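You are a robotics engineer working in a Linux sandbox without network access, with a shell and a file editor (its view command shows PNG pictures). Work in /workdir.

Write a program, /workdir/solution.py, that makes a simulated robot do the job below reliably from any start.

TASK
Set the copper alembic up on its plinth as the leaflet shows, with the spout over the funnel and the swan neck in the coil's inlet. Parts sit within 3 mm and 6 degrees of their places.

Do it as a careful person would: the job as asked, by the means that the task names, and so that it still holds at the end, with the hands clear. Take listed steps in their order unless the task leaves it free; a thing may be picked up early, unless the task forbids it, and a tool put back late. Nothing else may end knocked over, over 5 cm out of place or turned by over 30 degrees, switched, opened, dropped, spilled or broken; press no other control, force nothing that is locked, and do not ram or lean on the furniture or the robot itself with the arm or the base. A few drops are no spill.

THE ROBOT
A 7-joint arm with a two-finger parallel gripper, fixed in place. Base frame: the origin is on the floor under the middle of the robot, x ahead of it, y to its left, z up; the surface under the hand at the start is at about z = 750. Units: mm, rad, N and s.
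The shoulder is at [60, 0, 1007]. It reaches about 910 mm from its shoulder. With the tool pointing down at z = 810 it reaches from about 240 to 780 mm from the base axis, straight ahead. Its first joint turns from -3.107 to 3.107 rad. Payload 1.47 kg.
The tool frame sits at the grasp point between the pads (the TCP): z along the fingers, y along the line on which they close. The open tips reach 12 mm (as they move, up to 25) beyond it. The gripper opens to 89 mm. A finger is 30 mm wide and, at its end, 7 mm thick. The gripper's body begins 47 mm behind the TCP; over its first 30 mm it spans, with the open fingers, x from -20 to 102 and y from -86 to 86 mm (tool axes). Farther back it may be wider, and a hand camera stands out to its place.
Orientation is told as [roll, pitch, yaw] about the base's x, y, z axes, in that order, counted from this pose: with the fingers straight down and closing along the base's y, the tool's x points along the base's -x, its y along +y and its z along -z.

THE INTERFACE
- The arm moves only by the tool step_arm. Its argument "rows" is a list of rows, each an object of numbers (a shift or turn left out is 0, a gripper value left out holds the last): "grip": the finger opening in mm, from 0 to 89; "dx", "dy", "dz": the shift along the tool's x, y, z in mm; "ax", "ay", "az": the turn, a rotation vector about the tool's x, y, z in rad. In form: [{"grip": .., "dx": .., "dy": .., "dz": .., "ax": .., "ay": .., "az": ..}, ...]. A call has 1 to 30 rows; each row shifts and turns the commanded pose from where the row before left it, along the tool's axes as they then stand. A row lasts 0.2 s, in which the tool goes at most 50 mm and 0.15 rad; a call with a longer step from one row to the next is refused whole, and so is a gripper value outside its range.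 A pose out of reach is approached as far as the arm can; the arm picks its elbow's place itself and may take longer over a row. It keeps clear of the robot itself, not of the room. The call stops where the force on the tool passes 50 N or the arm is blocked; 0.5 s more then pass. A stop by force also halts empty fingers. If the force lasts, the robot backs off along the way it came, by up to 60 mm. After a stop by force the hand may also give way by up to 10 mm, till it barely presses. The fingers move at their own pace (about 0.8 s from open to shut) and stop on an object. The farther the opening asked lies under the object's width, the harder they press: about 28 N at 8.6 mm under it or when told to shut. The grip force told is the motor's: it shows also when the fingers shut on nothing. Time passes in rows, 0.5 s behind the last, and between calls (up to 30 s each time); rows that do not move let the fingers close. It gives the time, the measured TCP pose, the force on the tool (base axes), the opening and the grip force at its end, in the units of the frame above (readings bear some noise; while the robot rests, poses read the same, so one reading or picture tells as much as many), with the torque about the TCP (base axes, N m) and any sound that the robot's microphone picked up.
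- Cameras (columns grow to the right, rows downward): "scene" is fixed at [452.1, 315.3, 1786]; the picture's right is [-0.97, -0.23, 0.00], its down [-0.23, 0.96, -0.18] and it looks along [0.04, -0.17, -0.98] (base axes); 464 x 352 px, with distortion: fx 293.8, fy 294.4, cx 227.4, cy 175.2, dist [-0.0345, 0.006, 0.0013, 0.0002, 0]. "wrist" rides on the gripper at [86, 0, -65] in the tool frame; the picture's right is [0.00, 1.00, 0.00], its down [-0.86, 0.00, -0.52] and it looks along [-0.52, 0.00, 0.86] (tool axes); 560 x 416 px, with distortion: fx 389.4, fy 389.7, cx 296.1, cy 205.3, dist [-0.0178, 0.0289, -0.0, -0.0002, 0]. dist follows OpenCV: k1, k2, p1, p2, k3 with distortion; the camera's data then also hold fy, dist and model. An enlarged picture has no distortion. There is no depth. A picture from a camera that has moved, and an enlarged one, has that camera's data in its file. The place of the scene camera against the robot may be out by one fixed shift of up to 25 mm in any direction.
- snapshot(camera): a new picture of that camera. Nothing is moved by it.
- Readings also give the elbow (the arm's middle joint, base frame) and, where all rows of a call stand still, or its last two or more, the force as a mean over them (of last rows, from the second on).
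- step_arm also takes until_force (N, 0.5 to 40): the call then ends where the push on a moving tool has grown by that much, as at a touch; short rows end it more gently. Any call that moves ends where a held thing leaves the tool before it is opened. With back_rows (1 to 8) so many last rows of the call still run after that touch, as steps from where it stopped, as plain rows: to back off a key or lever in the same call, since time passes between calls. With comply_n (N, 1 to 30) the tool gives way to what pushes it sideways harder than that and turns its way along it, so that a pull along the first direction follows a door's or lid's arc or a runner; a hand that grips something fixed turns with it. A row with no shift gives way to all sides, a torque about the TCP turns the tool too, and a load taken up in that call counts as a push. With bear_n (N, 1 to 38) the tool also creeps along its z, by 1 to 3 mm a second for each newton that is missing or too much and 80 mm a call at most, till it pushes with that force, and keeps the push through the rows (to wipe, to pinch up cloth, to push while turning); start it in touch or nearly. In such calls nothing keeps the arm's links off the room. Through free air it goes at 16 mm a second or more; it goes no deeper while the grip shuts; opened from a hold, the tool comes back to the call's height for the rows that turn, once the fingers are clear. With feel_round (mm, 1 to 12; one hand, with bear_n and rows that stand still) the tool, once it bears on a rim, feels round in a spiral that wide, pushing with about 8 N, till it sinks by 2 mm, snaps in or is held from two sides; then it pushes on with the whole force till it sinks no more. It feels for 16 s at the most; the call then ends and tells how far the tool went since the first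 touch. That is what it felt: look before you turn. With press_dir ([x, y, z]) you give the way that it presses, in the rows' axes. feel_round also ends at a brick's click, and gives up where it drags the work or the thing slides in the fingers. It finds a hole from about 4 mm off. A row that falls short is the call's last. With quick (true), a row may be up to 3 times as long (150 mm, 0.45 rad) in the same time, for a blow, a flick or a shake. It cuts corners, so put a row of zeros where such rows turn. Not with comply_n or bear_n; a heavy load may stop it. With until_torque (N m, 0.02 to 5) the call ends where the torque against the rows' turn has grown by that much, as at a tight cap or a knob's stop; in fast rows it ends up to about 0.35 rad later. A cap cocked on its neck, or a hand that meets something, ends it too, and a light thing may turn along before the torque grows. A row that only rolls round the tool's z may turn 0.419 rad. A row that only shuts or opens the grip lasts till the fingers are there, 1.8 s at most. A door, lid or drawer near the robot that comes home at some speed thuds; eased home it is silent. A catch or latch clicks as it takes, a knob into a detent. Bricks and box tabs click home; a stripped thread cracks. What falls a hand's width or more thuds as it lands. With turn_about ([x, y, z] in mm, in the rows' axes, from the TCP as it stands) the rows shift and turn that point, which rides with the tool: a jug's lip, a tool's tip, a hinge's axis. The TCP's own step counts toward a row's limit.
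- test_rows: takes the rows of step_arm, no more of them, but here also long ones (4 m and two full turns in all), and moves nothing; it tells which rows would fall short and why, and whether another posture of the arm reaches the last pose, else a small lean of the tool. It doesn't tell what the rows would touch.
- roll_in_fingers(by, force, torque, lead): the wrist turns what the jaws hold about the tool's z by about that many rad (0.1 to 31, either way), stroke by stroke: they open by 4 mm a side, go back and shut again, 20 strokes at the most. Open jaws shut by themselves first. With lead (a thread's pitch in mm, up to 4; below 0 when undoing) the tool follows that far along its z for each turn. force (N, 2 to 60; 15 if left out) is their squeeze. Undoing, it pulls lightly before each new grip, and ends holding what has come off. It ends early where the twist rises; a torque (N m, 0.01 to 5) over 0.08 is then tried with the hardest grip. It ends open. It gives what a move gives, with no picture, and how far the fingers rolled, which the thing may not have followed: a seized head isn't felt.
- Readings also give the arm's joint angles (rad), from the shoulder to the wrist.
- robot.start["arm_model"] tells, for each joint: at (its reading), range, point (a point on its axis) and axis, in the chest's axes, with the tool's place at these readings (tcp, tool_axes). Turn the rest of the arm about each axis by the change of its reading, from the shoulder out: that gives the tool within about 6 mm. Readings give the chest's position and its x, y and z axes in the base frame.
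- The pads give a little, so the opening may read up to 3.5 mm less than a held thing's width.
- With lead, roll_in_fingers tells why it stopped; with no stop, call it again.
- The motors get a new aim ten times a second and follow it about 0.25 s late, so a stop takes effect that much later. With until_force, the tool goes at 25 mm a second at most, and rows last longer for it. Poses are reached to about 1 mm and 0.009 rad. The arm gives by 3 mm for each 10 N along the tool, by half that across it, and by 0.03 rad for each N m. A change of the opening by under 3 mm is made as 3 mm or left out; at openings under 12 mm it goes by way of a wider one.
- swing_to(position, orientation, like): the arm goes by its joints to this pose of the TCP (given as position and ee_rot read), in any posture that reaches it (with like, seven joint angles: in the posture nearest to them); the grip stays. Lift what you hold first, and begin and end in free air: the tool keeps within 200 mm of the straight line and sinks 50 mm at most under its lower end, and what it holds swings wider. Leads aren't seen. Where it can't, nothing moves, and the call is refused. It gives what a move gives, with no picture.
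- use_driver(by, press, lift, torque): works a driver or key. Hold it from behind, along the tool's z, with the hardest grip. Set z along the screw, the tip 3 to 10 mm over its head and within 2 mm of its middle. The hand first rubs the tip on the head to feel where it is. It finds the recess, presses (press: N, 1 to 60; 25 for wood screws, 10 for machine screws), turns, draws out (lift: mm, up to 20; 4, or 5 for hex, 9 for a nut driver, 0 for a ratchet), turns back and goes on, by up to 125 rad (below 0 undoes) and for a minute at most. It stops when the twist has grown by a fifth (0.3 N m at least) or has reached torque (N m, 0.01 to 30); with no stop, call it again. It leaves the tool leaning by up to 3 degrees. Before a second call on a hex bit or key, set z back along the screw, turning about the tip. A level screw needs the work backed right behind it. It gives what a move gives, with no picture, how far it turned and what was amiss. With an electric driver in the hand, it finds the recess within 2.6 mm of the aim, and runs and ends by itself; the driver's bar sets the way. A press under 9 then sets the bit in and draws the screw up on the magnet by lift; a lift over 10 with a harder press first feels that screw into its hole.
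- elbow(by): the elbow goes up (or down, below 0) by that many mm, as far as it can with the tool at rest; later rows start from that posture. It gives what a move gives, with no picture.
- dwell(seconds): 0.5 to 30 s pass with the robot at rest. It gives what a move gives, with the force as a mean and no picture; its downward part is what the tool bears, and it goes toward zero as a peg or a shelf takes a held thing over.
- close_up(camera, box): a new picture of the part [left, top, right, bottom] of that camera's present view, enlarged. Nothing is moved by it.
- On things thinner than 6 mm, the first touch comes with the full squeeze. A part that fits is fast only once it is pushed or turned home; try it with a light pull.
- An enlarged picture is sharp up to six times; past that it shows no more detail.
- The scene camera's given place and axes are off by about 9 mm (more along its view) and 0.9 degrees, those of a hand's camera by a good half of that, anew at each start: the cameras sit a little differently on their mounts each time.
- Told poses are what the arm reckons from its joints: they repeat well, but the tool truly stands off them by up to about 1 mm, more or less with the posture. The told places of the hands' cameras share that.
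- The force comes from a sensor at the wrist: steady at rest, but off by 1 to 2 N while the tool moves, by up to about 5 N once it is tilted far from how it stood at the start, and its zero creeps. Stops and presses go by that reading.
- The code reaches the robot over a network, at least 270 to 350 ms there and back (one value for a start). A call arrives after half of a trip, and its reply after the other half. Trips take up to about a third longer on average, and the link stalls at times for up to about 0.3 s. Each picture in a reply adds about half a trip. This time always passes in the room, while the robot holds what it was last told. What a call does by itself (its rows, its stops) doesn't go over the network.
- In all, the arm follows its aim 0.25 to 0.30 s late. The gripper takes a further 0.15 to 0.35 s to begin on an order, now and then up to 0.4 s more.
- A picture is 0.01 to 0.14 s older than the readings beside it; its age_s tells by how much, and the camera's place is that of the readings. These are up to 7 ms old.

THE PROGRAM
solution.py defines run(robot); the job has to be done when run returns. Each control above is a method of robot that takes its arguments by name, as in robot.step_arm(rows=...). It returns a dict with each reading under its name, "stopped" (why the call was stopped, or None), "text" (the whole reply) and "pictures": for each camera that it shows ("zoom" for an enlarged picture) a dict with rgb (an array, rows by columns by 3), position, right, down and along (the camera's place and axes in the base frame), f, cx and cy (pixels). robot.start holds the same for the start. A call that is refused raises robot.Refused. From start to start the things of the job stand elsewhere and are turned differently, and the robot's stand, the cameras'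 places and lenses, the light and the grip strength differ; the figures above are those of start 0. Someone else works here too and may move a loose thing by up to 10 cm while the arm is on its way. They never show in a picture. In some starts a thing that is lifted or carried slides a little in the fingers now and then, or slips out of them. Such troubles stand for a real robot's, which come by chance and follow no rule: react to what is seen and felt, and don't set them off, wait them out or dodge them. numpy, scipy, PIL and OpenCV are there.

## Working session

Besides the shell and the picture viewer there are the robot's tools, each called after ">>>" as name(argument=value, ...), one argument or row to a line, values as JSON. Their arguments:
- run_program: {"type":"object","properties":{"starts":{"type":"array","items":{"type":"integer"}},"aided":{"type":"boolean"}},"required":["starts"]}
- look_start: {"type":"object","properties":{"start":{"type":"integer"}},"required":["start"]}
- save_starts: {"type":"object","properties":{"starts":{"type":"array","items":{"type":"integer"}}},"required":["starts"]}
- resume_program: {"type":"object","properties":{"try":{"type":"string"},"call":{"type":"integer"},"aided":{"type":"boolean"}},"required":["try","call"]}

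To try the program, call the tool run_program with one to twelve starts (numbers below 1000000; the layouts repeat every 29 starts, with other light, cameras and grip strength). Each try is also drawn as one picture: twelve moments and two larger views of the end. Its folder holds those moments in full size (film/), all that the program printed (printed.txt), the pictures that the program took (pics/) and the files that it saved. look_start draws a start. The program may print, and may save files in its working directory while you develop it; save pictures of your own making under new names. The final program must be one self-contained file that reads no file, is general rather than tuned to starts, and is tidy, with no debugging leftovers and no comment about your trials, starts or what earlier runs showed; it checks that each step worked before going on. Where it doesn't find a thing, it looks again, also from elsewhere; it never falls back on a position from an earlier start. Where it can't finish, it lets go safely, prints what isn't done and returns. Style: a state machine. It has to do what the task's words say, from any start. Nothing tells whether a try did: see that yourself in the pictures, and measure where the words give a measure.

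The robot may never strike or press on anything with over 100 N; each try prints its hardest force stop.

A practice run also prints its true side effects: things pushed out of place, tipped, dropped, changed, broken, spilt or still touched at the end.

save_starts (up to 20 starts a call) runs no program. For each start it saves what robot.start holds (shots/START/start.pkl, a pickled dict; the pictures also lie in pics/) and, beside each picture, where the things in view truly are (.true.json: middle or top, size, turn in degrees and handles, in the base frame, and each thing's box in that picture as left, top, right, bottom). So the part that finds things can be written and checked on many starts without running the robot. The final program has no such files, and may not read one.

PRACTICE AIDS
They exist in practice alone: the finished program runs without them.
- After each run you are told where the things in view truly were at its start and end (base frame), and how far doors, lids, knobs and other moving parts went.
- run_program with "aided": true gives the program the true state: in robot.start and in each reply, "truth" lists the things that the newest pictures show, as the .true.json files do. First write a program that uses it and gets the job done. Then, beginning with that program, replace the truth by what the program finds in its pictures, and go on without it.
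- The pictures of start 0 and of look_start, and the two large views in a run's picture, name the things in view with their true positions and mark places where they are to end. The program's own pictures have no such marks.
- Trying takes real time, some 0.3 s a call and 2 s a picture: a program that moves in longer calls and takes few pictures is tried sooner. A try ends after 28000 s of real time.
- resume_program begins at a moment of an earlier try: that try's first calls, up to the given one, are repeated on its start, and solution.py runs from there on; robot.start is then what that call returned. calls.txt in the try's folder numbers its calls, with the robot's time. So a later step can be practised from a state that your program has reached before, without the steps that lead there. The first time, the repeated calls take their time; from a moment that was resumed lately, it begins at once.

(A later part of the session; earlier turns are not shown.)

```bash
cd /workdir && cat src/a_geometry.py src/b_solids.py src/c_kit.py
```

```text
import itertools
from dataclasses import dataclass, field
from functools import cache, cached_property

import cv2
import numpy as np
from scipy.optimize import linear_sum_assignment
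from scipy.sparse.csgraph import dijkstra
from scipy.spatial import cKDTree
from scipy.spatial.transform import Rotation


# ------------------------------------------------------------------ geometry
# A pose is a 4 x 4 matrix. Lengths are in mm, angles in rad.

X, Y, Z = np.eye(3)


def unit(v):
    v = np.asarray(v, float)
    return v / np.maximum(np.linalg.norm(v, axis=-1, keepdims=True), 1e-12)


def pose(place=(0, 0, 0), axes=np.eye(3)):
    matrix = np.eye(4)
    matrix[:3, :3], matrix[:3, 3] = axes, place
    return matrix


def shift(x, y, z):
    return pose((x, y, z))


def turn(vector, about=(0, 0, 0)):
    """The turn by a rotation vector about a point."""
    axes = cv2.Rodrigues(np.asarray(vector, float))[0]
    return pose(about - axes @ about, axes)


def inverse(p):
    return pose(-p[:3, :3].T @ p[:3, 3], p[:3, :3].T)


def apply(p, points):
    return np.asarray(points, float) @ p[:3, :3].T + p[:3, 3]


def nudge(step, about=(0, 0, 0)):
    """The motion by three shifts and a rotation vector."""
    return pose(step[:3]) @ turn(step[3:6], about)


def turn_between(a, b):
    """The rotation vector, in outer axes, that takes pose a to pose b."""
    return Rotation.from_matrix(b[:3, :3] @ a[:3, :3].T).as_rotvec()


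def angle_between(a, b):
    return float(np.arccos(np.clip(unit(a) @ unit(b), -1, 1)))


def aligning(a, b):
    """The shortest rotation vector that takes direction a to direction b."""
    axis = np.cross(a, b)
    if np.linalg.norm(axis) < 1e-9:
        axis = np.cross(a, X if abs(a[0]) < 0.9 else Y)
    return unit(axis) * angle_between(a, b)


def heading(angle):
    return np.array([np.cos(angle), np.sin(angle), 0.0])


def blend(a, b, share):
    axes = turn(share * turn_between(a, b))[:3, :3] @ a[:3, :3]
    return pose(a[:3, 3] + share * (b[:3, 3] - a[:3, 3]), axes)


def spaced(length, spacing):
    """Fractions that split a length into even pieces, at their middles."""
    count = max(1, round(length / spacing))
    return (np.arange(count) + 0.5) / count
# -------------------------------------------------------------------- solids
# Each solid tells its signed distance, points on its skin, and the edges that
# an eye sees of it, as rows of point, tangent and weight.

OUTLINE, CREASE = 1.0, 0.5


def edge_rows(points, tangents, weight):
    rows = np.empty((len(points), 7))
    rows[:, :3], rows[:, 3:6], rows[:, 6] = points, tangents, weight
    return rows


class Lathe:
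    """A solid of revolution; its (radius, height) profile runs anticlockwise."""

    CELL, BORDER = 0.2, 4.0

    def __init__(self, profile, colour, frame=np.eye(4), stripes=()):
        self.profile, self.colour = np.array(profile, float), colour
        self.frame, self.stripes = frame, stripes
        self.sides = np.roll(self.profile, -1, 0) - self.profile
        self.normals = unit(self.sides[:, ::-1] * (1, -1))

    @cached_property
    def table(self):
        low = np.array([0, self.profile[:, 1].min() - self.BORDER])
        high = self.profile.max(0) + self.BORDER
        grid = np.stack(np.meshgrid(*(np.arange(a, b, self.CELL) for a, b in zip(low, high)),
                                    indexing="ij"), -1)
        gap, inside = np.full(grid.shape[:2], np.inf), np.zeros(grid.shape[:2], bool)
        for start, side in zip(self.profile, self.sides):
            away = grid - start
            if start[0] > 0 or side[0] != 0:
                share = np.clip(away @ side / (side @ side), 0, 1)
                gap = np.minimum(gap, np.linalg.norm(away - share[..., None] * side, axis=-1))
            if side[1] != 0:
                share = (away[..., 1] + 1e-6) / side[1]
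                inside ^= (share >= 0) & (share < 1) & (away[..., 0] < share * side[0])
        return low, np.where(inside, -gap, gap).astype(np.float32)

    def distance(self, points):
        low, table = self.table
        local = apply(inverse(self.frame), points)
        r, z = np.hypot(local[..., 0], local[..., 1]) / self.CELL, (local[..., 2] - low[1]) / self.CELL
        i, j = np.minimum(r, table.shape[0] - 1), np.clip(z, 0, table.shape[1] - 1)
        return table[(i + 0.5).astype(int), (j + 0.5).astype(int)] + self.CELL * np.hypot(r - i, z - j)

    def skin(self, spacing):
        rings = [start + share * side for start, side in zip(self.profile, self.sides)
                 for share in spaced(np.linalg.norm(side), spacing) - spaced(np.linalg.norm(side), spacing)[0]]
        return apply(self.frame, np.vstack([self.circle(r, z, spacing)[0] for r, z in rings]))

    @staticmethod
    def circle(r, z, spacing):
        angle = 2 * np.pi * spaced(2 * np.pi * r, min(spacing, max(r / 2, 0.1)))
        outward = np.c_[np.cos(angle), np.sin(angle), 0 * angle]
        return r * outward + z * Z, outward

    def edges(self, eye, spacing):
        eye = apply(inverse(self.frame), eye)
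        reach, bearing, rows = np.hypot(*eye[:2]), np.arctan2(eye[1], eye[0]), []
        for k, ((r, z), side, normal) in enumerate(zip(self.profile, self.sides, self.normals)):
            before = self.normals[k - 1]
            if r > 0:
                points, outward = self.circle(r, z, spacing)
                across, up = outward @ eye - r, eye[2] - z
                faces = [n[0] * across + n[1] * up > 0 for n in (before, normal)]
                convex = before[0] * normal[1] > before[1] * normal[0]
                weight = np.where(faces[0] != faces[1], OUTLINE * convex,
                                  CREASE * (faces[0] & (before @ normal < 0.75)))
                rows.append(edge_rows(points, outward[:, [1, 0, 2]] * (-1, 1, 0), weight))
            if normal[0] > 0.05:
                cosine = (r - normal[1] * (eye[2] - z) / normal[0]) / max(reach, 1e-6)
                if abs(cosine) < 1:
                    along = (r, z) + spaced(np.linalg.norm(side), spacing)[:, None] * side
                    for sign in (-1, 1):
                        basis = np.array([heading(bearing + sign * np.arccos(cosine)), Z])
                        weight = OUTLINE * min(1, np.linalg.norm(side) / spacing)
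                        rows.append(edge_rows(along @ basis, unit(side) @ basis, weight))
        for r, z in self.stripes:
            points, outward = self.circle(r, z, spacing)
            rows.append(edge_rows(points, outward[:, [1, 0, 2]] * (-1, 1, 0), OUTLINE * (outward @ eye > r)))
        rows = np.vstack(rows)
        return edge_rows(apply(self.frame, rows[:, :3]), rows[:, 3:6] @ self.frame[:3, :3].T, rows[:, 6])


class Tube:
    """A round pipe along a chain of points."""

    CELL = 0.7

    def __init__(self, path, radius, colour):
        self.path, self.radius, self.colour = np.array(path, float), radius, colour

    def stations(self, spacing):
        sides = np.diff(self.path, axis=0)
        marks = np.r_[0, np.cumsum(np.linalg.norm(sides, axis=1))]
        at = spaced(marks[-1], spacing) * marks[-1]
        k = np.searchsorted(marks, at) - 1
        return self.path[k] + (at - marks[k])[:, None] * unit(sides)[k], unit(sides)[k]

    @cached_property
    def table(self):
        low, high = self.path.min(0) - self.radius - 3, self.path.max(0) + self.radius + 3
        grid = np.stack(np.meshgrid(*(np.arange(a, b, self.CELL) for a, b in zip(low, high)),
                                    indexing="ij"), -1)
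        return low, (cKDTree(self.stations(1.0)[0]).query(grid)[0] - self.radius).astype(np.float32)

    def distance(self, points):
        low, table = self.table
        cell = (points - low) / self.CELL
        kept = np.clip(cell, 0, np.array(table.shape) - 1)
        i, j, k = np.moveaxis((kept + 0.5).astype(int), -1, 0)
        return table[i, j, k] + 0.3 + self.CELL * np.linalg.norm(cell - kept, axis=-1)

    def skin(self, spacing):
        centres, along = self.stations(spacing)
        u = unit(np.cross(along, (0.3, 0.9, 0.2)))
        v = np.cross(along, u)
        return np.vstack([centres + self.radius * (np.cos(a) * u + np.sin(a) * v)
                          for a in np.arange(6) * np.pi / 3])

    def edges(self, eye, spacing):
        centres, along = self.stations(spacing)
        aside = self.radius * unit(np.cross(along, eye - centres))
        return np.vstack([edge_rows(centres + sign * aside, along, OUTLINE) for sign in (-1, 1)])


class Box:
    """A block between two corners."""

    def __init__(self, low, high, colour=None, frame=np.eye(4)):
        self.half, self.colour = np.abs(np.subtract(high, low)) / 2, colour
        self.frame = frame @ pose(np.add(low, high) / 2)

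    def distance(self, points):
        out = np.abs(apply(inverse(self.frame), points)) - self.half
        a, b, c = np.moveaxis(out, -1, 0)
        return (np.sqrt(np.maximum(a, 0) ** 2 + np.maximum(b, 0) ** 2 + np.maximum(c, 0) ** 2)
                + np.minimum(np.maximum(np.maximum(a, b), c), 0))

    def skin(self, spacing):
        ticks = [np.linspace(-h, h, int(np.ceil(2 * h / spacing)) + 1) for h in self.half]
        grid = np.stack(np.meshgrid(*ticks), -1).reshape(-1, 3)
        return apply(self.frame, grid[(np.abs(grid) > self.half - 1e-6).any(1)])

    def edges(self, eye, spacing):
        eye, rows = apply(inverse(self.frame), eye), []
        for k, a, b in itertools.product(range(3), (-1, 1), (-1, 1)):
            i, j = (k + 1) % 3, (k + 2) % 3
            seen = int(a * eye[i] > self.half[i]) + int(b * eye[j] > self.half[j])
            if seen:
                shares = spaced(2 * self.half[k], spacing)
                points = np.tile(self.half, (len(shares), 1))
                points[:, i] *= a
                points[:, j] *= b
                points[:, k] *= 2 * shares - 1
                rows.append(edge_rows(apply(self.frame, points), self.frame[:3, k],
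                                      OUTLINE if seen == 1 else CREASE))
        return np.vstack(rows) if rows else np.empty((0, 7))


class Shape:
    """A rigid union of solids."""

    def __init__(self, *solids, halo=-0.3, grain=4.0):
        self.solids, self.halo, self.grain = solids, halo, grain

    @cached_property
    def skin(self):
        return np.vstack([solid.skin(self.grain) for solid in self.solids])

    @cached_property
    def middle(self):
        return (self.skin.min(0) + self.skin.max(0)) / 2

    @cached_property
    def radius(self):
        return np.linalg.norm(self.skin - self.middle, axis=1).max()

    def distance(self, points):
        return np.min([solid.distance(points) for solid in self.solids], axis=0)

    def hides(self, points, eye):
        """Which points lie behind the shape, grown by its halo, seen from the eye."""
        rays = unit(eye - points)
        nearest = np.einsum("ij,ij->i", self.middle - points, rays)
        chord = (self.radius + self.halo) ** 2 - ((self.middle - points) ** 2).sum(1) + nearest ** 2
        chord = np.sqrt(np.maximum(chord, 0))
        at = np.maximum(nearest - chord, 0.6)
        end = np.minimum(nearest + chord, np.linalg.norm(eye - points, axis=1))
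        hidden, live = np.zeros(len(points), bool), np.flatnonzero(at < end)
        ahead = 0.9 * np.arange(6)
        while len(live):
            gap = self.distance(points[live, None] + (at[live, None] + ahead)[..., None] * rays[live, None])
            hidden[live] = (gap < self.halo).any(1)
            at[live] += ahead[-1] + np.maximum(0.9, 0.7 * (gap[:, -1] - self.halo))
            live = live[~hidden[live] & (at[live] < end[live])]
        return hidden

    def edges(self, eye, spacing):
        rows = np.vstack([solid.edges(eye, spacing) for solid in self.solids])
        rows = rows[rows[:, 6] > 0]
        rows = rows[self.distance(rows[:, :3]) > -0.4]
        return rows[~self.hides(rows[:, :3], eye)]
# ------------------------------------------------------------------- the kit
# A part's frame has its origin in the middle of its foot and z up its axis.
# The plinth's frame lies in its top: x runs from the still towards the phial,
# y away from the front. All sizes are those of the kit itself.

COPPER, BRASS, IRON, STEEL, AMBER, WALNUT, BEECH, PAPER, MAT, TABLE = range(10)
MAT_Z, TABLE_Z = -14.0, -23.0
STILL_X, COOLER_X, PHIAL_X = -90.0, 50.0, 108.0


def hoop(inner, outer, low, high):
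    return [(inner, low), (outer, low), (outer, high), (inner, high)]


def holder(x, y, bore, radius, height):
    return Lathe([(0, 0), (radius, 0), (radius, height), (bore, height), (bore, 1), (0, 1)],
                 BEECH, shift(x, y, MAT_Z))


def worm():
    angle = np.linspace(0, 5.07 * 2 * np.pi, 122)
    helix = np.c_[21.45 * np.cos(angle), 21.45 * np.sin(angle), 5.9 + 1.213 * angle]
    return np.r_[helix, [(8, 8, 47), (1, 1, 48.6), (0, 0, 52)]]


PLINTH = Shape(
    Box((-139.6, -49.6, MAT_Z + 1), (139.6, 49.6, -1), WALNUT),
    *(Lathe(hoop(bore, bore + 2.8, 0, height), BRASS, shift(x, 0, 0)) for x, bore, height in (
        (STILL_X, 20.8, 4.9), (STILL_X, 29.7, 5.85), (COOLER_X, 20.8, 5.85), (PHIAL_X, 16.75, 5.8))))
HOLDERS = Shape(holder(104.5, -160, 5.0, 11, 15.7), holder(300, -45, 2.95, 9, 15.7),
                holder(180, 75, 6.5, 12, 55.8), holder(320, 75, 5.5, 11.5, 11.6))
BOARD = Shape(Box((-370, -215, TABLE_Z), (370, 120, MAT_Z), BEECH), grain=40.0)
MAT_SHEET = Shape(Box((-361.5, -206.5, MAT_Z - 0.1), (361.5, 111.5, MAT_Z), MAT), grain=40.0)
LEAFLET = Shape(Box((-210, -1, 0), (210, 1, 323), PAPER, turn(-0.61 * X)), grain=12.0)
UNSEEN = Shape(Box((-450, -300, 0), (450, 300, 75)),
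               Box((-150, 0, 0), (450, 1, 340), frame=shift(0, 125, TABLE_Z) @ turn(-0.6 * X)), grain=30.0)


@dataclass
class Grip:
    """Where the pads take a part: a line of contact and the width across it."""
    middle: tuple
    half: float
    width: float
    line: tuple = (0, 0, 1)
    across: tuple = None
    cost: float = 0.0


@dataclass
class Part:
    """A part, its seat on the plinth and how deep it sinks into what bears it."""
    name: str
    shape: Shape
    grips: list
    seat: np.ndarray
    sink: float
    bearers: tuple = ()
    round: bool = True
    stand: np.ndarray = None

    @property
    def colours(self):
        colours = {solid.colour for solid in self.shape.solids}
        return sorted(colours | {PAPER} if AMBER in colours else colours)


PARTS = {part.name: part for part in (
    Part("burner", Shape(Lathe(
        [(0, 0), (18.3, 0), (19.9, 1.3), (19.9, 20), (7, 27), (7, 34), (3, 34), (2.5, 41), (0, 41)], BRASS)),
        [Grip((0, 0, 13.5), 6.5, 40)], shift(STILL_X, 0, 0), 5),
    Part("stove ring", Shape(
        Lathe([(25.9, 0), (28.2, 0), (28.95, 0.9), (28.95, 11.9), (25.9, 11.9)], IRON),
        Lathe(hoop(25.9, 28.95, 40.25, 51.7), IRON),
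        *(Box((26.25, -4, 12), (28.75, 4, 40), IRON, turn(k * np.pi / 3 * Z)) for k in range(6))),
        [Grip((0, 0, 46), 6, 58)], shift(STILL_X, 0, 0), 6),
    Part("boiler", Shape(Lathe(
        [(0, 0), (23.8, 0), (25.4, 1.3), (25.4, 4.9), (32.7, 4.9), (39.8, 12.7), (42.5, 24), (41.1, 36.4),
         (33.1, 46.8), (23.95, 53.1), (23.95, 65), (24.95, 66), (23.95, 67), (21.3, 67), (21.3, 52), (0, 52)],
        COPPER)),
        [Grip((0, 0, 61), 6, 49)], shift(STILL_X, 0, 47), 5, ("stove ring",)),
    Part("column", Shape(Lathe(
        [(18.3, 0), (20.2, 0), (20.2, 7.7), (24.97, 7.7), (24.97, 10.5), (23.97, 11.6), (23.97, 46),
         (24.97, 46.9), (23.97, 47.9), (21.3, 47.9), (21.3, 10), (18.3, 10)], COPPER)),
        [Grip((0, 0, 37), 11, 49)], shift(STILL_X, 0, 106), 8, ("boiler",)),
    Part("sieve", Shape(Lathe(
        [(0, 0), (19.6, 0), (20.65, 1.2), (20.65, 2.95), (2.95, 2.95), (2.95, 42), (6, 42), (6, 53), (4, 55),
         (0, 55)], STEEL)),
        [Grip((0, 0, 47.5), 5.5, 12)], shift(STILL_X, 0, 116), 38, ("column",)),
    Part("helmet", Shape(Lathe(
        [(17, 0), (19.8, 0), (20.7, 1), (20.7, 6.8), (23.9, 6.8), (27.9, 14.3), (28.95, 23.3), (25, 34.8),
         (15.85, 44), (9.45, 51), (9, 60), (6.05, 60), (6.05, 42), (17, 25)], COPPER)),
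        [Grip((0, 0, 56), 4, 18, cost=0.3), Grip((0, 0, 22), 6, 57)], shift(STILL_X, 0, 147), 7, ("column",)),
    Part("pedestal", Shape(Lathe(
        [(0, 0), (19, 0), (19.9, 1), (19.9, 7), (6.85, 13), (6.85, 72), (24.85, 78), (24.85, 85.7),
         (20.6, 85.7), (20.6, 81), (0, 81)], IRON)),
        [Grip((0, 0, 82), 4, 50), Grip((0, 0, 50), 15, 14, cost=0.3)], shift(COOLER_X, 0, 0), 6),
    Part("phial", Shape(Lathe(
        [(0, 0), (14.4, 0), (16, 1.3), (16, 32), (8.47, 37.8), (8.47, 51.5), (8, 52), (5.3, 52), (5.3, 35),
         (0, 35)], AMBER, stripes=[(16, 8.8), (16, 27.9)])),
        [Grip((0, 0, 24), 8, 32), Grip((0, 0, 45.5), 6, 17, cost=0.2)], shift(PHIAL_X, 0, 0), 6),
    Part("funnel", Shape(Lathe(
        [(0, 0), (3, 0), (4.48, 2.2), (4.48, 12), (8, 12), (8, 14), (7, 14), (16, 26), (16, 34), (14.4, 34),
         (14.4, 27), (4, 14.5), (0, 14.5)], STEEL)),
        [Grip((0, 0, 30), 4, 32)], shift(PHIAL_X, 0, 40), 12, ("phial",), stand=shift(104.5, -160, MAT_Z + 4)),
    Part("bucket", Shape(
        Lathe([(0, 0), (18.8, 0), (20.1, 1), (20.1, 5.1), (27.85, 5.1), (27.85, 60.2), (28.75, 61), (27.85, 62),
               (25.2, 62), (25.2, 8), (0, 8)], COPPER),
        Tube([(27, 0, 21.8), (52, 0, 20), (56, 0, 18.5), (58, 0, 14), (58, 0, 5)], 2.75, BRASS)),
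        [Grip((0, 0, 51), 11, 56)], shift(COOLER_X, 0, 81), 5, ("pedestal",), round=False),
    Part("coil", Shape(
        Lathe([(18.3, 0), (23.1, 0), (24.3, 0.9), (24.3, 3), (18.3, 3)], COPPER),
        Lathe([(0, 51.4), (4.2, 51.4), (7.96, 58.5), (7.96, 73.5), (7.4, 74), (5.5, 74), (5.5, 62), (0, 62)],
              BRASS),
        Tube(worm(), 2.8, COPPER)),
        [Grip((0, 0, 67), 7, 16)], shift(COOLER_X, 0, 89), 54, ("bucket",), round=False),
    Part("swan neck", Shape(
        Lathe([(0, 46), (4, 46), (5.4, 48), (5.4, 56), (9, 56), (9, 79.8), (3.4, 79.8), (3.4, 65), (0, 65)], BRASS),
        Tube([(8, 0, 68), (50, 0, 79.7), (100, 0, 68), (132.3, 0, 49), (140, 0, 36.6), (140, 0, 0)], 3.8, COPPER)),
        [Grip((0, 0, 70), 10, 18, across=(0, 1, 0))], shift(STILL_X, 0, 151), 12, ("helmet", "coil"),
        round=False, stand=shift(180, 75, MAT_Z)),
    Part("thermometer", Shape(
        Lathe([(0, 0), (1.4, 0), (2.48, 1.9), (2.48, 13), (5, 13), (5, 19), (0, 19)], STEEL),
        Lathe([(0, -6), (13.96, -6), (13.96, 6), (0, 6)], STEEL, shift(0, 0, 31) @ turn(np.pi / 2 * X))),
        [Grip((0, 0, 31), 6, 28, line=(0, 1, 0), across=(1, 0, 0))], shift(STILL_X, 0, 218), 13,
        ("swan neck",), round=False, stand=shift(300, -45, MAT_Z + 3)),
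)}
```

```bash
cd /workdir && cat src/d_fitting.py src/e_robot.py src/f_space.py src/g_arm.py
```

```text
# -------------------------------------------------------------- edge fitting


class View:
    """A picture without distortion and the pose of its camera."""

    def __init__(self, picture, mount=np.eye(4)):
        self.f, self.centre = picture["f"], np.array([picture["cx"], picture["cy"]])
        self.rgb = picture["rgb"]
        if "dist" in picture:
            told = np.array([[self.f, 0, self.centre[0]], [0, picture["fy"], self.centre[1]], [0, 0, 1]])
            ideal = told.copy()
            ideal[1, 1] = self.f
            maps = cv2.initUndistortRectifyMap(told, np.array(picture["dist"], float), None, ideal,
                                               self.rgb.shape[1::-1], cv2.CV_32FC1)
            self.rgb = cv2.remap(self.rgb, *maps, cv2.INTER_CUBIC, borderMode=cv2.BORDER_REPLICATE)
        axes = Rotation.from_matrix(np.c_[picture["right"], picture["down"], picture["along"]])
        self.told = pose(picture["position"], axes.as_matrix())
        self.pose = self.told @ mount
        self.size = np.array(self.rgb.shape[1::-1])
        self.screens = []

    @cached_property
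    def tones(self):
        return cv2.GaussianBlur(np.sqrt(self.rgb.astype(np.float32) + 12), (0, 0), 0.8)

    def pixels(self, local):
        return self.centre + self.f * local[..., :2] / np.maximum(local[..., 2:], 1e-3)

    def project(self, points):
        return self.pixels(apply(inverse(self.pose), points))

    def covers(self, pixels, border=2):
        return ((pixels > border) & (pixels < self.size - 1 - border)).all(-1)

    def rays(self, pixels):
        flat = (np.asarray(pixels, float) - self.centre) / self.f
        return np.concatenate([flat, np.ones_like(flat[..., :1])], -1) @ self.pose[:3, :3].T

    def screened(self, points, others=()):
        """Which points the hand or the given (shape, pose) pairs hide."""
        hidden = np.zeros(len(points), bool)
        for shape, place in [*((s, self.pose @ p) for s, p in self.screens), *others]:
            back, live = inverse(place), ~hidden
            hidden[live] = shape.hides(apply(back, points[live]), apply(back, self.pose[:3, 3]))
        return hidden


def sample(image, pixels):
    pixels = pixels.astype(np.float32)
    return cv2.remap(image, pixels[..., 0], pixels[..., 1], cv2.INTER_LINEAR,
                     borderMode=cv2.BORDER_REPLICATE)


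def visible_edges(view, shape, place, spacing, others=()):
    rows = shape.edges(apply(inverse(place), view.pose[:3, 3]), spacing)
    rows = rows[view.covers(view.project(apply(place, rows[:, :3])), 4)]
    return rows[~view.screened(apply(place, rows[:, :3]), others)]


class Match:
    """The picture's edges that lie within reach of a shape's edges."""

    PEAKS, FAINT = 5, 0.22

    def __init__(self, view, rows, relative, reach):
        self.view, self.points, self.weights = view, rows[:, :3], rows[:, 6]
        local = apply(relative, self.points)
        self.origin = view.pixels(local)
        self.scale = view.f / np.median(local[:, 2])
        along = view.pixels(local + 0.1 * rows[:, 3:6] @ relative[:3, :3].T) - self.origin
        self.weights = self.weights * np.minimum(1, np.linalg.norm(along, axis=1) / (0.07 * self.scale))
        along = unit(along)
        self.across = along[:, ::-1] * (1, -1)
        span = int(np.ceil(reach * self.scale)) + 3
        steps = np.arange(-span, span + 1)
        line = self.origin[:, None] + steps[:, None] * self.across[:, None]
        strips = [sample(view.tones, line + k * along[:, None]) for k in (-1.5, 0, 1.5)]
        tones = sum(strips) / 3
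        slope = np.linalg.norm(tones[:, 2:] - tones[:, :-2], axis=-1) / 2
        lengthwise = np.linalg.norm(strips[2] - strips[0], axis=-1)[:, 2:-2] / 3
        left, mid, right = slope[:, :-2], slope[:, 1:-1], slope[:, 2:]
        offsets = steps[2:-2] + 0.5 * (left - right) / np.minimum(left + right - 2 * mid, -1e-6)
        strength = np.maximum(mid - 1.5 * lengthwise, 0) ** 2
        strength = strength / (strength + self.FAINT ** 2)
        strength *= (mid > left) & (mid >= right) & view.covers(line[:, 2:-2])
        best = np.argsort(-strength * np.exp(-0.5 * (steps[2:-2] / span) ** 2), axis=1)[:, :self.PEAKS]
        self.strength = np.take_along_axis(strength, best, 1)
        self.offsets = np.where(self.strength > 0, np.take_along_axis(offsets, best, 1), 0)

    def travel(self, relative):
        """How far each point has gone across its edge, in pixels."""
        return ((self.view.pixels(apply(relative, self.points)) - self.origin) * self.across).sum(1)

    def pull(self, relative, blur):
        """Each point's wanted move in mm, its weight and its support."""
        miss = (self.offsets - self.travel(relative)[:, None]) / self.scale
        width = max(blur, 0.7 / self.scale)
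        votes = self.strength * np.exp(-0.5 * (miss / width) ** 2)
        total = votes.sum(1)
        return ((votes * miss).sum(1) / (total + 1e-9), self.weights * total / (total + 0.3) / width ** 2,
                votes.max(1))


@dataclass
class Fit:
    values: np.ndarray
    support: float
    count: float
    spread: np.ndarray


def fit_edges(pairs, poses_of, leeway, blurs, spacing, others=()):
    """Find the values at which shapes best lie on the edges of pictures.

    pairs lists (view, shape); poses_of(values) gives a (camera pose, shape
    pose) for each. leeway is each value's prior spread about zero, and blurs
    are the ever finer distances in mm over which edges attract.
    """
    leeway = np.asarray(leeway, float)
    values, normal = np.zeros(len(leeway)), np.diag(leeway ** -2.0)

    def relatives(v):
        return [inverse(camera) @ place for camera, place in poses_of(v)]

    for blur in blurs:
        matches = {}
        for k, ((view, shape), (camera, place)) in enumerate(zip(pairs, poses_of(values))):
            rows = visible_edges(view, shape, view.pose @ inverse(camera) @ place, spacing, others)
            if len(rows) > 5:
                matches[k] = Match(view, rows, inverse(camera) @ place, 3 * blur)
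        if not matches:
            return Fit(values, 0.0, 0.0, leeway)
        now = relatives(values)
        moved = [relatives(values + 1e-4 * e) for e in np.eye(len(values))]
        slopes = {k: np.array([m.travel(r[k]) - m.travel(now[k]) for r in moved]).T / (1e-4 * m.scale)
                  for k, m in matches.items()}
        for _ in range(6):
            normal, force = np.diag(leeway ** -2.0), -values / leeway ** 2
            for k, match in matches.items():
                miss, weight, _ = match.pull(now[k], blur)
                weighted = slopes[k].T * weight * spacing / 8
                normal += weighted @ slopes[k]
                force += weighted @ miss
            values = values + 1.4 * np.linalg.solve(normal, force)
            now = relatives(values)
    count = sum(m.weights.sum() for m in matches.values())
    support = sum(m.weights @ m.pull(now[k], blurs[-1])[2] for k, m in matches.items())
    return Fit(values, support / count, count * spacing, np.sqrt(np.diag(np.linalg.inv(normal))))


def fit_pose(views, shape, guess, leeway, blurs, spacing=1.5, others=()):
    """Refine a pose; leeway holds three shifts and three turns in outer axes."""
    middle = apply(guess, shape.middle)

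    def poses_of(values):
        place = nudge(values, middle) @ guess
        return [(view.pose, place) for view in views]

    fit = fit_edges([(view, shape) for view in views], poses_of, leeway, blurs, spacing, others)
    return nudge(fit.values, middle) @ guess, fit
# ------------------------------------------------------- the hand and the arm

OPEN = 89.0
TOOL_AT_REST = np.diag([-1.0, 1.0, -1.0])
CAMERA = pose((86, 0, -65), np.array([[0, 1, 0], -unit((0.856, 0, 0.517)), unit((-0.517, 0, 0.856))]).T)
SHOULDER = np.array([60.0, 0.0, 1007.0])
UPPER_ARM, FOREARM, WRIST = (52.5, 293.0), (-77.5, 342.5), (76.0, 246.8)
ARM_RADIUS = 62.0


def fingertip(gap):
    """How far the tips stand beyond the TCP; the fingers swing on 55 mm links."""
    return np.sqrt(55 ** 2 - (gap / 2 - 9) ** 2) - 30


class Hand:
    """The gripper and its camera at one opening, as blocks in the tool's frame."""

    def __init__(self, gap):
        tip, pad = fingertip(gap), gap / 2
        self.blocks = np.array([
            [(-15, pad, tip - 38), (15, pad + 7, tip)],
            [(-15, pad + 4, tip - 38), (15, pad + 13, tip - 19)],
            [(-18, pad + 3, tip - 58), (18, pad + 24, tip - 34)],
            [(-19, pad - 8, -80), (19, pad + 41, tip - 50)],
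            [(-21, -52, -80), (21, 52, -47)],
            [(-50, -55, -160), (45, 55, -77)],
            [(66, -22, -100), (108, 22, -46)],
            [(30, -14, -150), (95, 14, -70)]], np.float32)
        corners = np.array(list(itertools.product((0, 1), repeat=3)))
        corners = self.blocks[:, corners, np.arange(3)].reshape(-1, 3)
        self.corners = np.r_[corners, corners * (1, -1, 1)]
        self.fingers = Shape(*(Box(*(block * (1, side, 1))) for block in self.blocks[:4] for side in (-1, 1)),
                             halo=1.2)

    def distance(self, points):
        points = np.c_[points[:, 0], np.abs(points[:, 1]), points[:, 2]].astype(np.float32).T[:, None]
        out = np.maximum(self.blocks[:, 0].T[..., None] - points, points - self.blocks[:, 1].T[..., None])
        return (np.sqrt((np.maximum(out, 0) ** 2).sum(0)) + np.minimum(out.max(0), 0)).min(0)


@cache
def hand(gap):
    return Hand(gap)


def solve_arm(tools):
    """Joint angles with the elbow up for tool poses, the room left to the limits, and the arm's joints."""
    tools = np.asarray(tools).reshape(-1, 4, 4)
    along, place = tools[:, :3, 2], tools[:, :3, 3] - SHOULDER
    upper, fore = np.hypot(*UPPER_ARM), np.hypot(*FOREARM)
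    forearm = unit(unit(place * (1, 1, 0)) - 0.3 * Z)
    for _ in range(25):
        hinge = unit(np.cross(forearm, along))
        inward = np.cross(hinge, along)
        wrist = place - WRIST[1] * along + WRIST[0] * inward
        span, outward = np.linalg.norm(wrist, axis=1), unit(wrist * (1, 1, 0))
        bend = np.arccos(np.clip((span ** 2 - upper ** 2 - fore ** 2) / (2 * upper * fore), -1, 1))
        lean = np.arccos(wrist[:, 2] / span) - np.arctan2(fore * np.sin(bend), upper + fore * np.cos(bend))
        pitch = lean + bend - np.arctan2(*FOREARM)
        before = forearm
        forearm = unit(0.3 * forearm + np.sin(pitch)[:, None] * outward + np.cos(pitch)[:, None] * Z)
    level = np.cross(Z, outward)
    shoulder = lean - np.arctan2(*UPPER_ARM)

    def dot(a, b):
        return (a * b).sum(1)

    joints = np.c_[np.arctan2(outward[:, 1], outward[:, 0]), shoulder, 0 * span, pitch - shoulder,
                   np.arctan2(-dot(hinge, np.cross(level, forearm)), dot(hinge, level)),
                   np.arccos(np.clip(dot(forearm, along), -1, 1)),
                   np.arctan2(-dot(tools[:, :3, 0], hinge), -dot(tools[:, :3, 0], inward))]
    room = np.min([(upper + fore - 6 - span) / 60, 3.0 - joints[:, 3], 1.9 - np.abs(joints[:, 4]),
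                   joints[:, 5] - 0.3, 2.8 - joints[:, 5], 2.85 - np.abs(joints[:, 6]),
                   (np.hypot(*wrist[:, :2].T) - 130) / 100, 1 - 200 * np.linalg.norm(forearm - before, axis=1)],
                  axis=0)
    elbow = upper * (np.sin(lean)[:, None] * outward + np.cos(lean)[:, None] * Z)
    return joints, room, SHOULDER + np.stack([elbow, wrist, place - WRIST[1] * along, place - 170 * along], 1)


def tool_at(joints):
    """The tool's pose at joint angles as solve_arm gives them."""
    swivel, shoulder, _, elbow, roll, pitch, twist = joints
    return (pose(SHOULDER) @ turn(swivel * Z) @ turn(shoulder * Y) @ shift(UPPER_ARM[0], 0, UPPER_ARM[1])
            @ turn(elbow * Y) @ shift(FOREARM[0], 0, FOREARM[1]) @ turn(roll * Z) @ turn(pitch * Y)
            @ shift(-WRIST[0], 0, WRIST[1]) @ turn((twist + np.pi) * Z))


def tool_of(reading):
    return pose(reading["position"], Rotation.from_euler("xyz", reading["ee_rot"]).as_matrix() @ TOOL_AT_REST)


def rows_along(poses):
    """The step_arm rows that lead through a chain of tool poses."""
    rows = []
    for a, b in itertools.pairwise(poses):
        step = inverse(a) @ b
        numbers = np.r_[step[:3, 3], turn_between(np.eye(4), step)]
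        rows.append(dict(zip(("dx", "dy", "dz", "ax", "ay", "az"), map(float, numbers))))
    return rows
# ------------------------------------------------------- room and free routes

TRAVEL_ROOM = 22.0


def sweep(start, end):
    """Tool poses along a straight line between two sets of joint angles."""
    count = 2 + int(np.abs(end - start) @ (70, 70, 0, 50, 25, 25, 10))
    return [tool_at(joints) for joints in np.linspace(start, end, count)]


def strides(poses, shift_unit, turn_unit):
    """The way along a chain of poses, counted in shifts or turns, whichever is more."""
    poses = np.array(poses)
    shifts = np.linalg.norm(np.diff(poses[:, :3, 3], axis=0), axis=1)
    turns = np.linalg.norm(np.diff(poses[:, :3, :3], axis=0), axis=(1, 2)) / np.sqrt(2)
    return np.r_[0, np.cumsum(np.maximum(shifts / shift_unit, turns / turn_unit) + 1e-9)]


class Space:
    """The room that the table, the board and the given (shape, pose) pairs leave."""

    def __init__(self, board, things):
        self.board = board
        rim = apply(board, BOARD.edges(1000 * Z, 5.0)[:, :3])
        self.cloud = np.vstack([rim, *(apply(place, shape.skin) for shape, place in things)])
        self.tall = self.cloud[self.cloud[:, 2] > board[2, 3] + 15][::3]

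    def above_ground(self, points):
        local = apply(inverse(self.board), points)
        return np.minimum(BOARD.distance(local), local[..., 2] - TABLE_Z)

    def near(self, centre, radius):
        away = self.cloud - centre
        return self.cloud[np.einsum("ij,ij->i", away, away) < radius ** 2]

    def hand_room(self, tool, gap):
        """The distance from the hand and the arm to the nearest thing above the ground."""
        points = apply(inverse(tool), self.near(apply(tool, (15, 0, -65)), 180))
        room = hand(gap).distance(points).min(initial=50)
        for start, end in itertools.pairwise(solve_arm(tool)[2][0]):
            share = np.clip((self.tall - start) @ (end - start) / ((end - start) @ (end - start)), 0, 1)
            reach = np.linalg.norm(self.tall - start - share[:, None] * (end - start), axis=1).min(initial=200)
            room = min(room, reach - ARM_RADIUS, self.above_ground(end) - ARM_RADIUS)
        return room

    def load_room(self, shape, place):
        points = self.near(apply(place, shape.middle), shape.radius + 50)
        return shape.distance(apply(inverse(place), points)).min(initial=50)

    def room(self, tool, gap, load=None):
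        """The least clearance of the robot and its load, a (shape, pose in the tool's frame) pair."""
        room = min(self.hand_room(tool, gap), self.above_ground(apply(tool, hand(gap).corners)).min())
        if load:
            place = tool @ load[1]
            room = min(room, self.load_room(load[0], place), self.above_ground(apply(place, load[0].skin)).min())
        return room

    def route(self, start, goal, gap, load=None):
        """The shortest free chain of joint sweeps from one tool pose to another, or None."""
        ends = [(tool[:3, 3], self.room(tool, gap, load) - 2) for tool in (start, goal)]

        def free(leg):
            way, at = strides(leg, 1, 1 / 170), 0
            while at < way[-1]:
                tool = leg[np.searchsorted(way, at)]
                need = min(TRAVEL_ROOM, *(room + 0.25 * np.linalg.norm(tool[:3, 3] - end) for end, room in ends))
                spare = self.room(tool, gap, load) - need
                if spare < 0:
                    return False
                at += spare + 0.5 * max(need, 8)
            return True

        stops = waypoints(start, goal)
        places = np.array([tool_at(joints)[:3, 3] for joints in stops])
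        lengths = (40 + np.linalg.norm(places - places[:, None], axis=-1)
                   + 50 * np.linalg.norm(stops - stops[:, None], axis=-1))
        legs = {}
        while True:
            before = dijkstra(lengths, indices=0, return_predecessors=True)[1]
            if before[1] < 0:
                return None
            chain = [1]
            while chain[0] != 0:
                chain.insert(0, before[chain[0]])
            for a, b in itertools.pairwise(chain):
                if (a, b) not in legs:
                    legs[a, b] = sweep(stops[a], stops[b])
                    if not free(legs[a, b]):
                        lengths[a, b] = np.inf
                        break
            else:
                return [legs[pair] for pair in itertools.pairwise(chain)]


def waypoints(start, goal):
    """Joint angles of two tool poses, then of raised and drawn-in poses round them."""
    ends = solve_arm([start, goal])[0]
    between = tool_at(ends.mean(0))
    stops = list(ends)
    for tool, pulls in ((start, (0, 120)), (goal, (0, 120)), (between, (0, 200))):
        inward = -unit(tool[:3, 3] * (1, 1, 0))
        for lift, pull in itertools.product((0, 45, 110, 200, 330), pulls):
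            joints, room, _ = solve_arm([pose(lift * Z + (pull + more) * inward) @ tool for more in range(0, 200, 25)])
            if (lift or pull) and room.max() > 0:
                stops.append(joints[np.argmax(room > 0)])
    return np.array(stops)
# ------------------------------------------------------------------ the robot


class Setback(Exception):
    """A step did not go as planned."""


class Arm:
    """The robot's controls, with the pose that it was last told and its camera's true seat."""

    def __init__(self, robot):
        self.robot, self.reading = robot, robot.start
        self.aim, self.opening = tool_of(robot.start), OPEN
        self.mount, self.camera_offsets = np.eye(4), []

    @property
    def gap(self):
        return self.reading["finger_gap"]

    def swing(self, tool):
        """Go by the joints to a pose, in the posture that solve_arm gives."""
        angles = Rotation.from_matrix(tool[:3, :3] @ TOOL_AT_REST).as_euler("xyz")
        self.reading = self.robot.swing_to(position=tool[:3, 3].tolist(), orientation=angles.tolist(),
                                           like=solve_arm(tool)[0][0].tolist())
        self.aim = tool_of(self.reading)

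    def step(self, poses, **options):
        """Go through the poses, a row each; tell whether the last one was reached."""
        rows = rows_along([self.aim, *poses])
        for first in range(0, len(rows), 30):
            self.reading = self.robot.step_arm(rows=rows[first:first + 30], **options)
            if self.reading["stopped"]:
                self.aim = tool_of(self.reading)
                return False
        self.aim = poses[-1]
        return True

    def follow(self, legs, stride=45.0):
        """Run along chains of poses, easing in and out of each."""
        poses = []
        for leg in legs:
            way = strides(leg, stride, 0.135)
            count = int(way[-1]) + 3
            speeds = np.minimum(1, np.minimum(np.arange(count) + 1, np.arange(count, 0, -1)) / 3)
            for at in np.interp(np.cumsum(speeds) / speeds.sum() * way[-1], way, np.arange(len(leg))):
                k = min(int(at), len(leg) - 2)
                poses.append(blend(leg[k], leg[k + 1], at - k))
        if not self.step(poses):
            raise Setback(f"the arm stopped: {self.reading['stopped']}")

    def glide(self, *tools, stride=15.0):
        """Move in straight lines."""
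        self.follow(list(itertools.pairwise([self.aim, *tools])), stride)

    def feel(self, tool, force):
        """Creep to a pose; tell whether something was touched on the way."""
        count = int(np.linalg.norm(tool[:3, 3] - self.aim[:3, 3]) / 1.0) + 1
        return not self.step([blend(self.aim, tool, (k + 1) / count) for k in range(count)], until_force=force)

    def grip(self, opening):
        self.opening = float(np.clip(opening, 0, OPEN))
        self.reading = self.robot.step_arm(rows=[{"grip": self.opening}])

    def lift_elbow(self):
        if abs(self.reading["joint angles"][2]) > 0.25:
            self.reading = self.robot.elbow(by=150)

    def view(self, picture):
        view = View(picture)
        view.told[:3, 3] -= np.mean(self.camera_offsets, axis=0)
        view.pose = view.told @ self.mount
        view.screens = [(hand(round(self.gap)).fingers, inverse(CAMERA @ self.mount))]
        return view

    def look(self):
        """A picture from the hand; its camera's place also tells the tool's pose most steadily."""
        picture = self.robot.snapshot(camera="wrist")["pictures"]["wrist"]
        self.camera_offsets.append(picture["position"] - (tool_of(self.reading) @ CAMERA)[:3, 3])
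        view = self.view(picture)
        self.aim = view.told @ inverse(CAMERA)
        return view

    def zoom(self, view, points):
        """An enlarged picture of some points in the present view."""
        pixels = view.project(points)
        half = np.clip((np.ptp(pixels, axis=0) / view.size).max() * 0.6, 1 / 12, 0.5) * view.size
        middle = np.clip((pixels.min(0) + pixels.max(0)) / 2, half, view.size - half)
        box = [round(edge) for edge in (*(middle - half), *(middle + half))]
        return self.view(self.robot.close_up(camera="wrist", box=box)["pictures"]["zoom"])


def vantages(target, distance, toward=Z, roll=0.0):
    """Reachable tool poses whose camera looks at a point, the nearest to a wish first.

    toward points from the target to the camera; roll turns the picture from
    having the robot at its bottom.
    """
    inward, wishes = -unit(np.multiply(target, (1, 1, 0))), []
    for tip, bearing, twist in itertools.product((0, 0.2, 0.4, 0.6, 0.8), np.arange(8) * np.pi / 4,
                                                 (0, -0.5, 0.5, -1.0, 1.0, -1.6, 1.6)):
        eye = apply(turn(tip * heading(bearing)), unit(toward))
        if (tip or not bearing) and eye[2] > 0.3:
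            down = apply(turn(aligning(Z, eye)) @ turn((roll + twist) * Z), inward)
            camera = pose(target + distance * eye, np.c_[np.cross(eye, down), down, -eye])
            wishes.append((tip + 0.3 * abs(twist), camera @ inverse(CAMERA)))
    tools = np.array([tool for _, tool in sorted(wishes, key=lambda wish: wish[0])])
    return tools[solve_arm(tools)[1] > 0.05]
```

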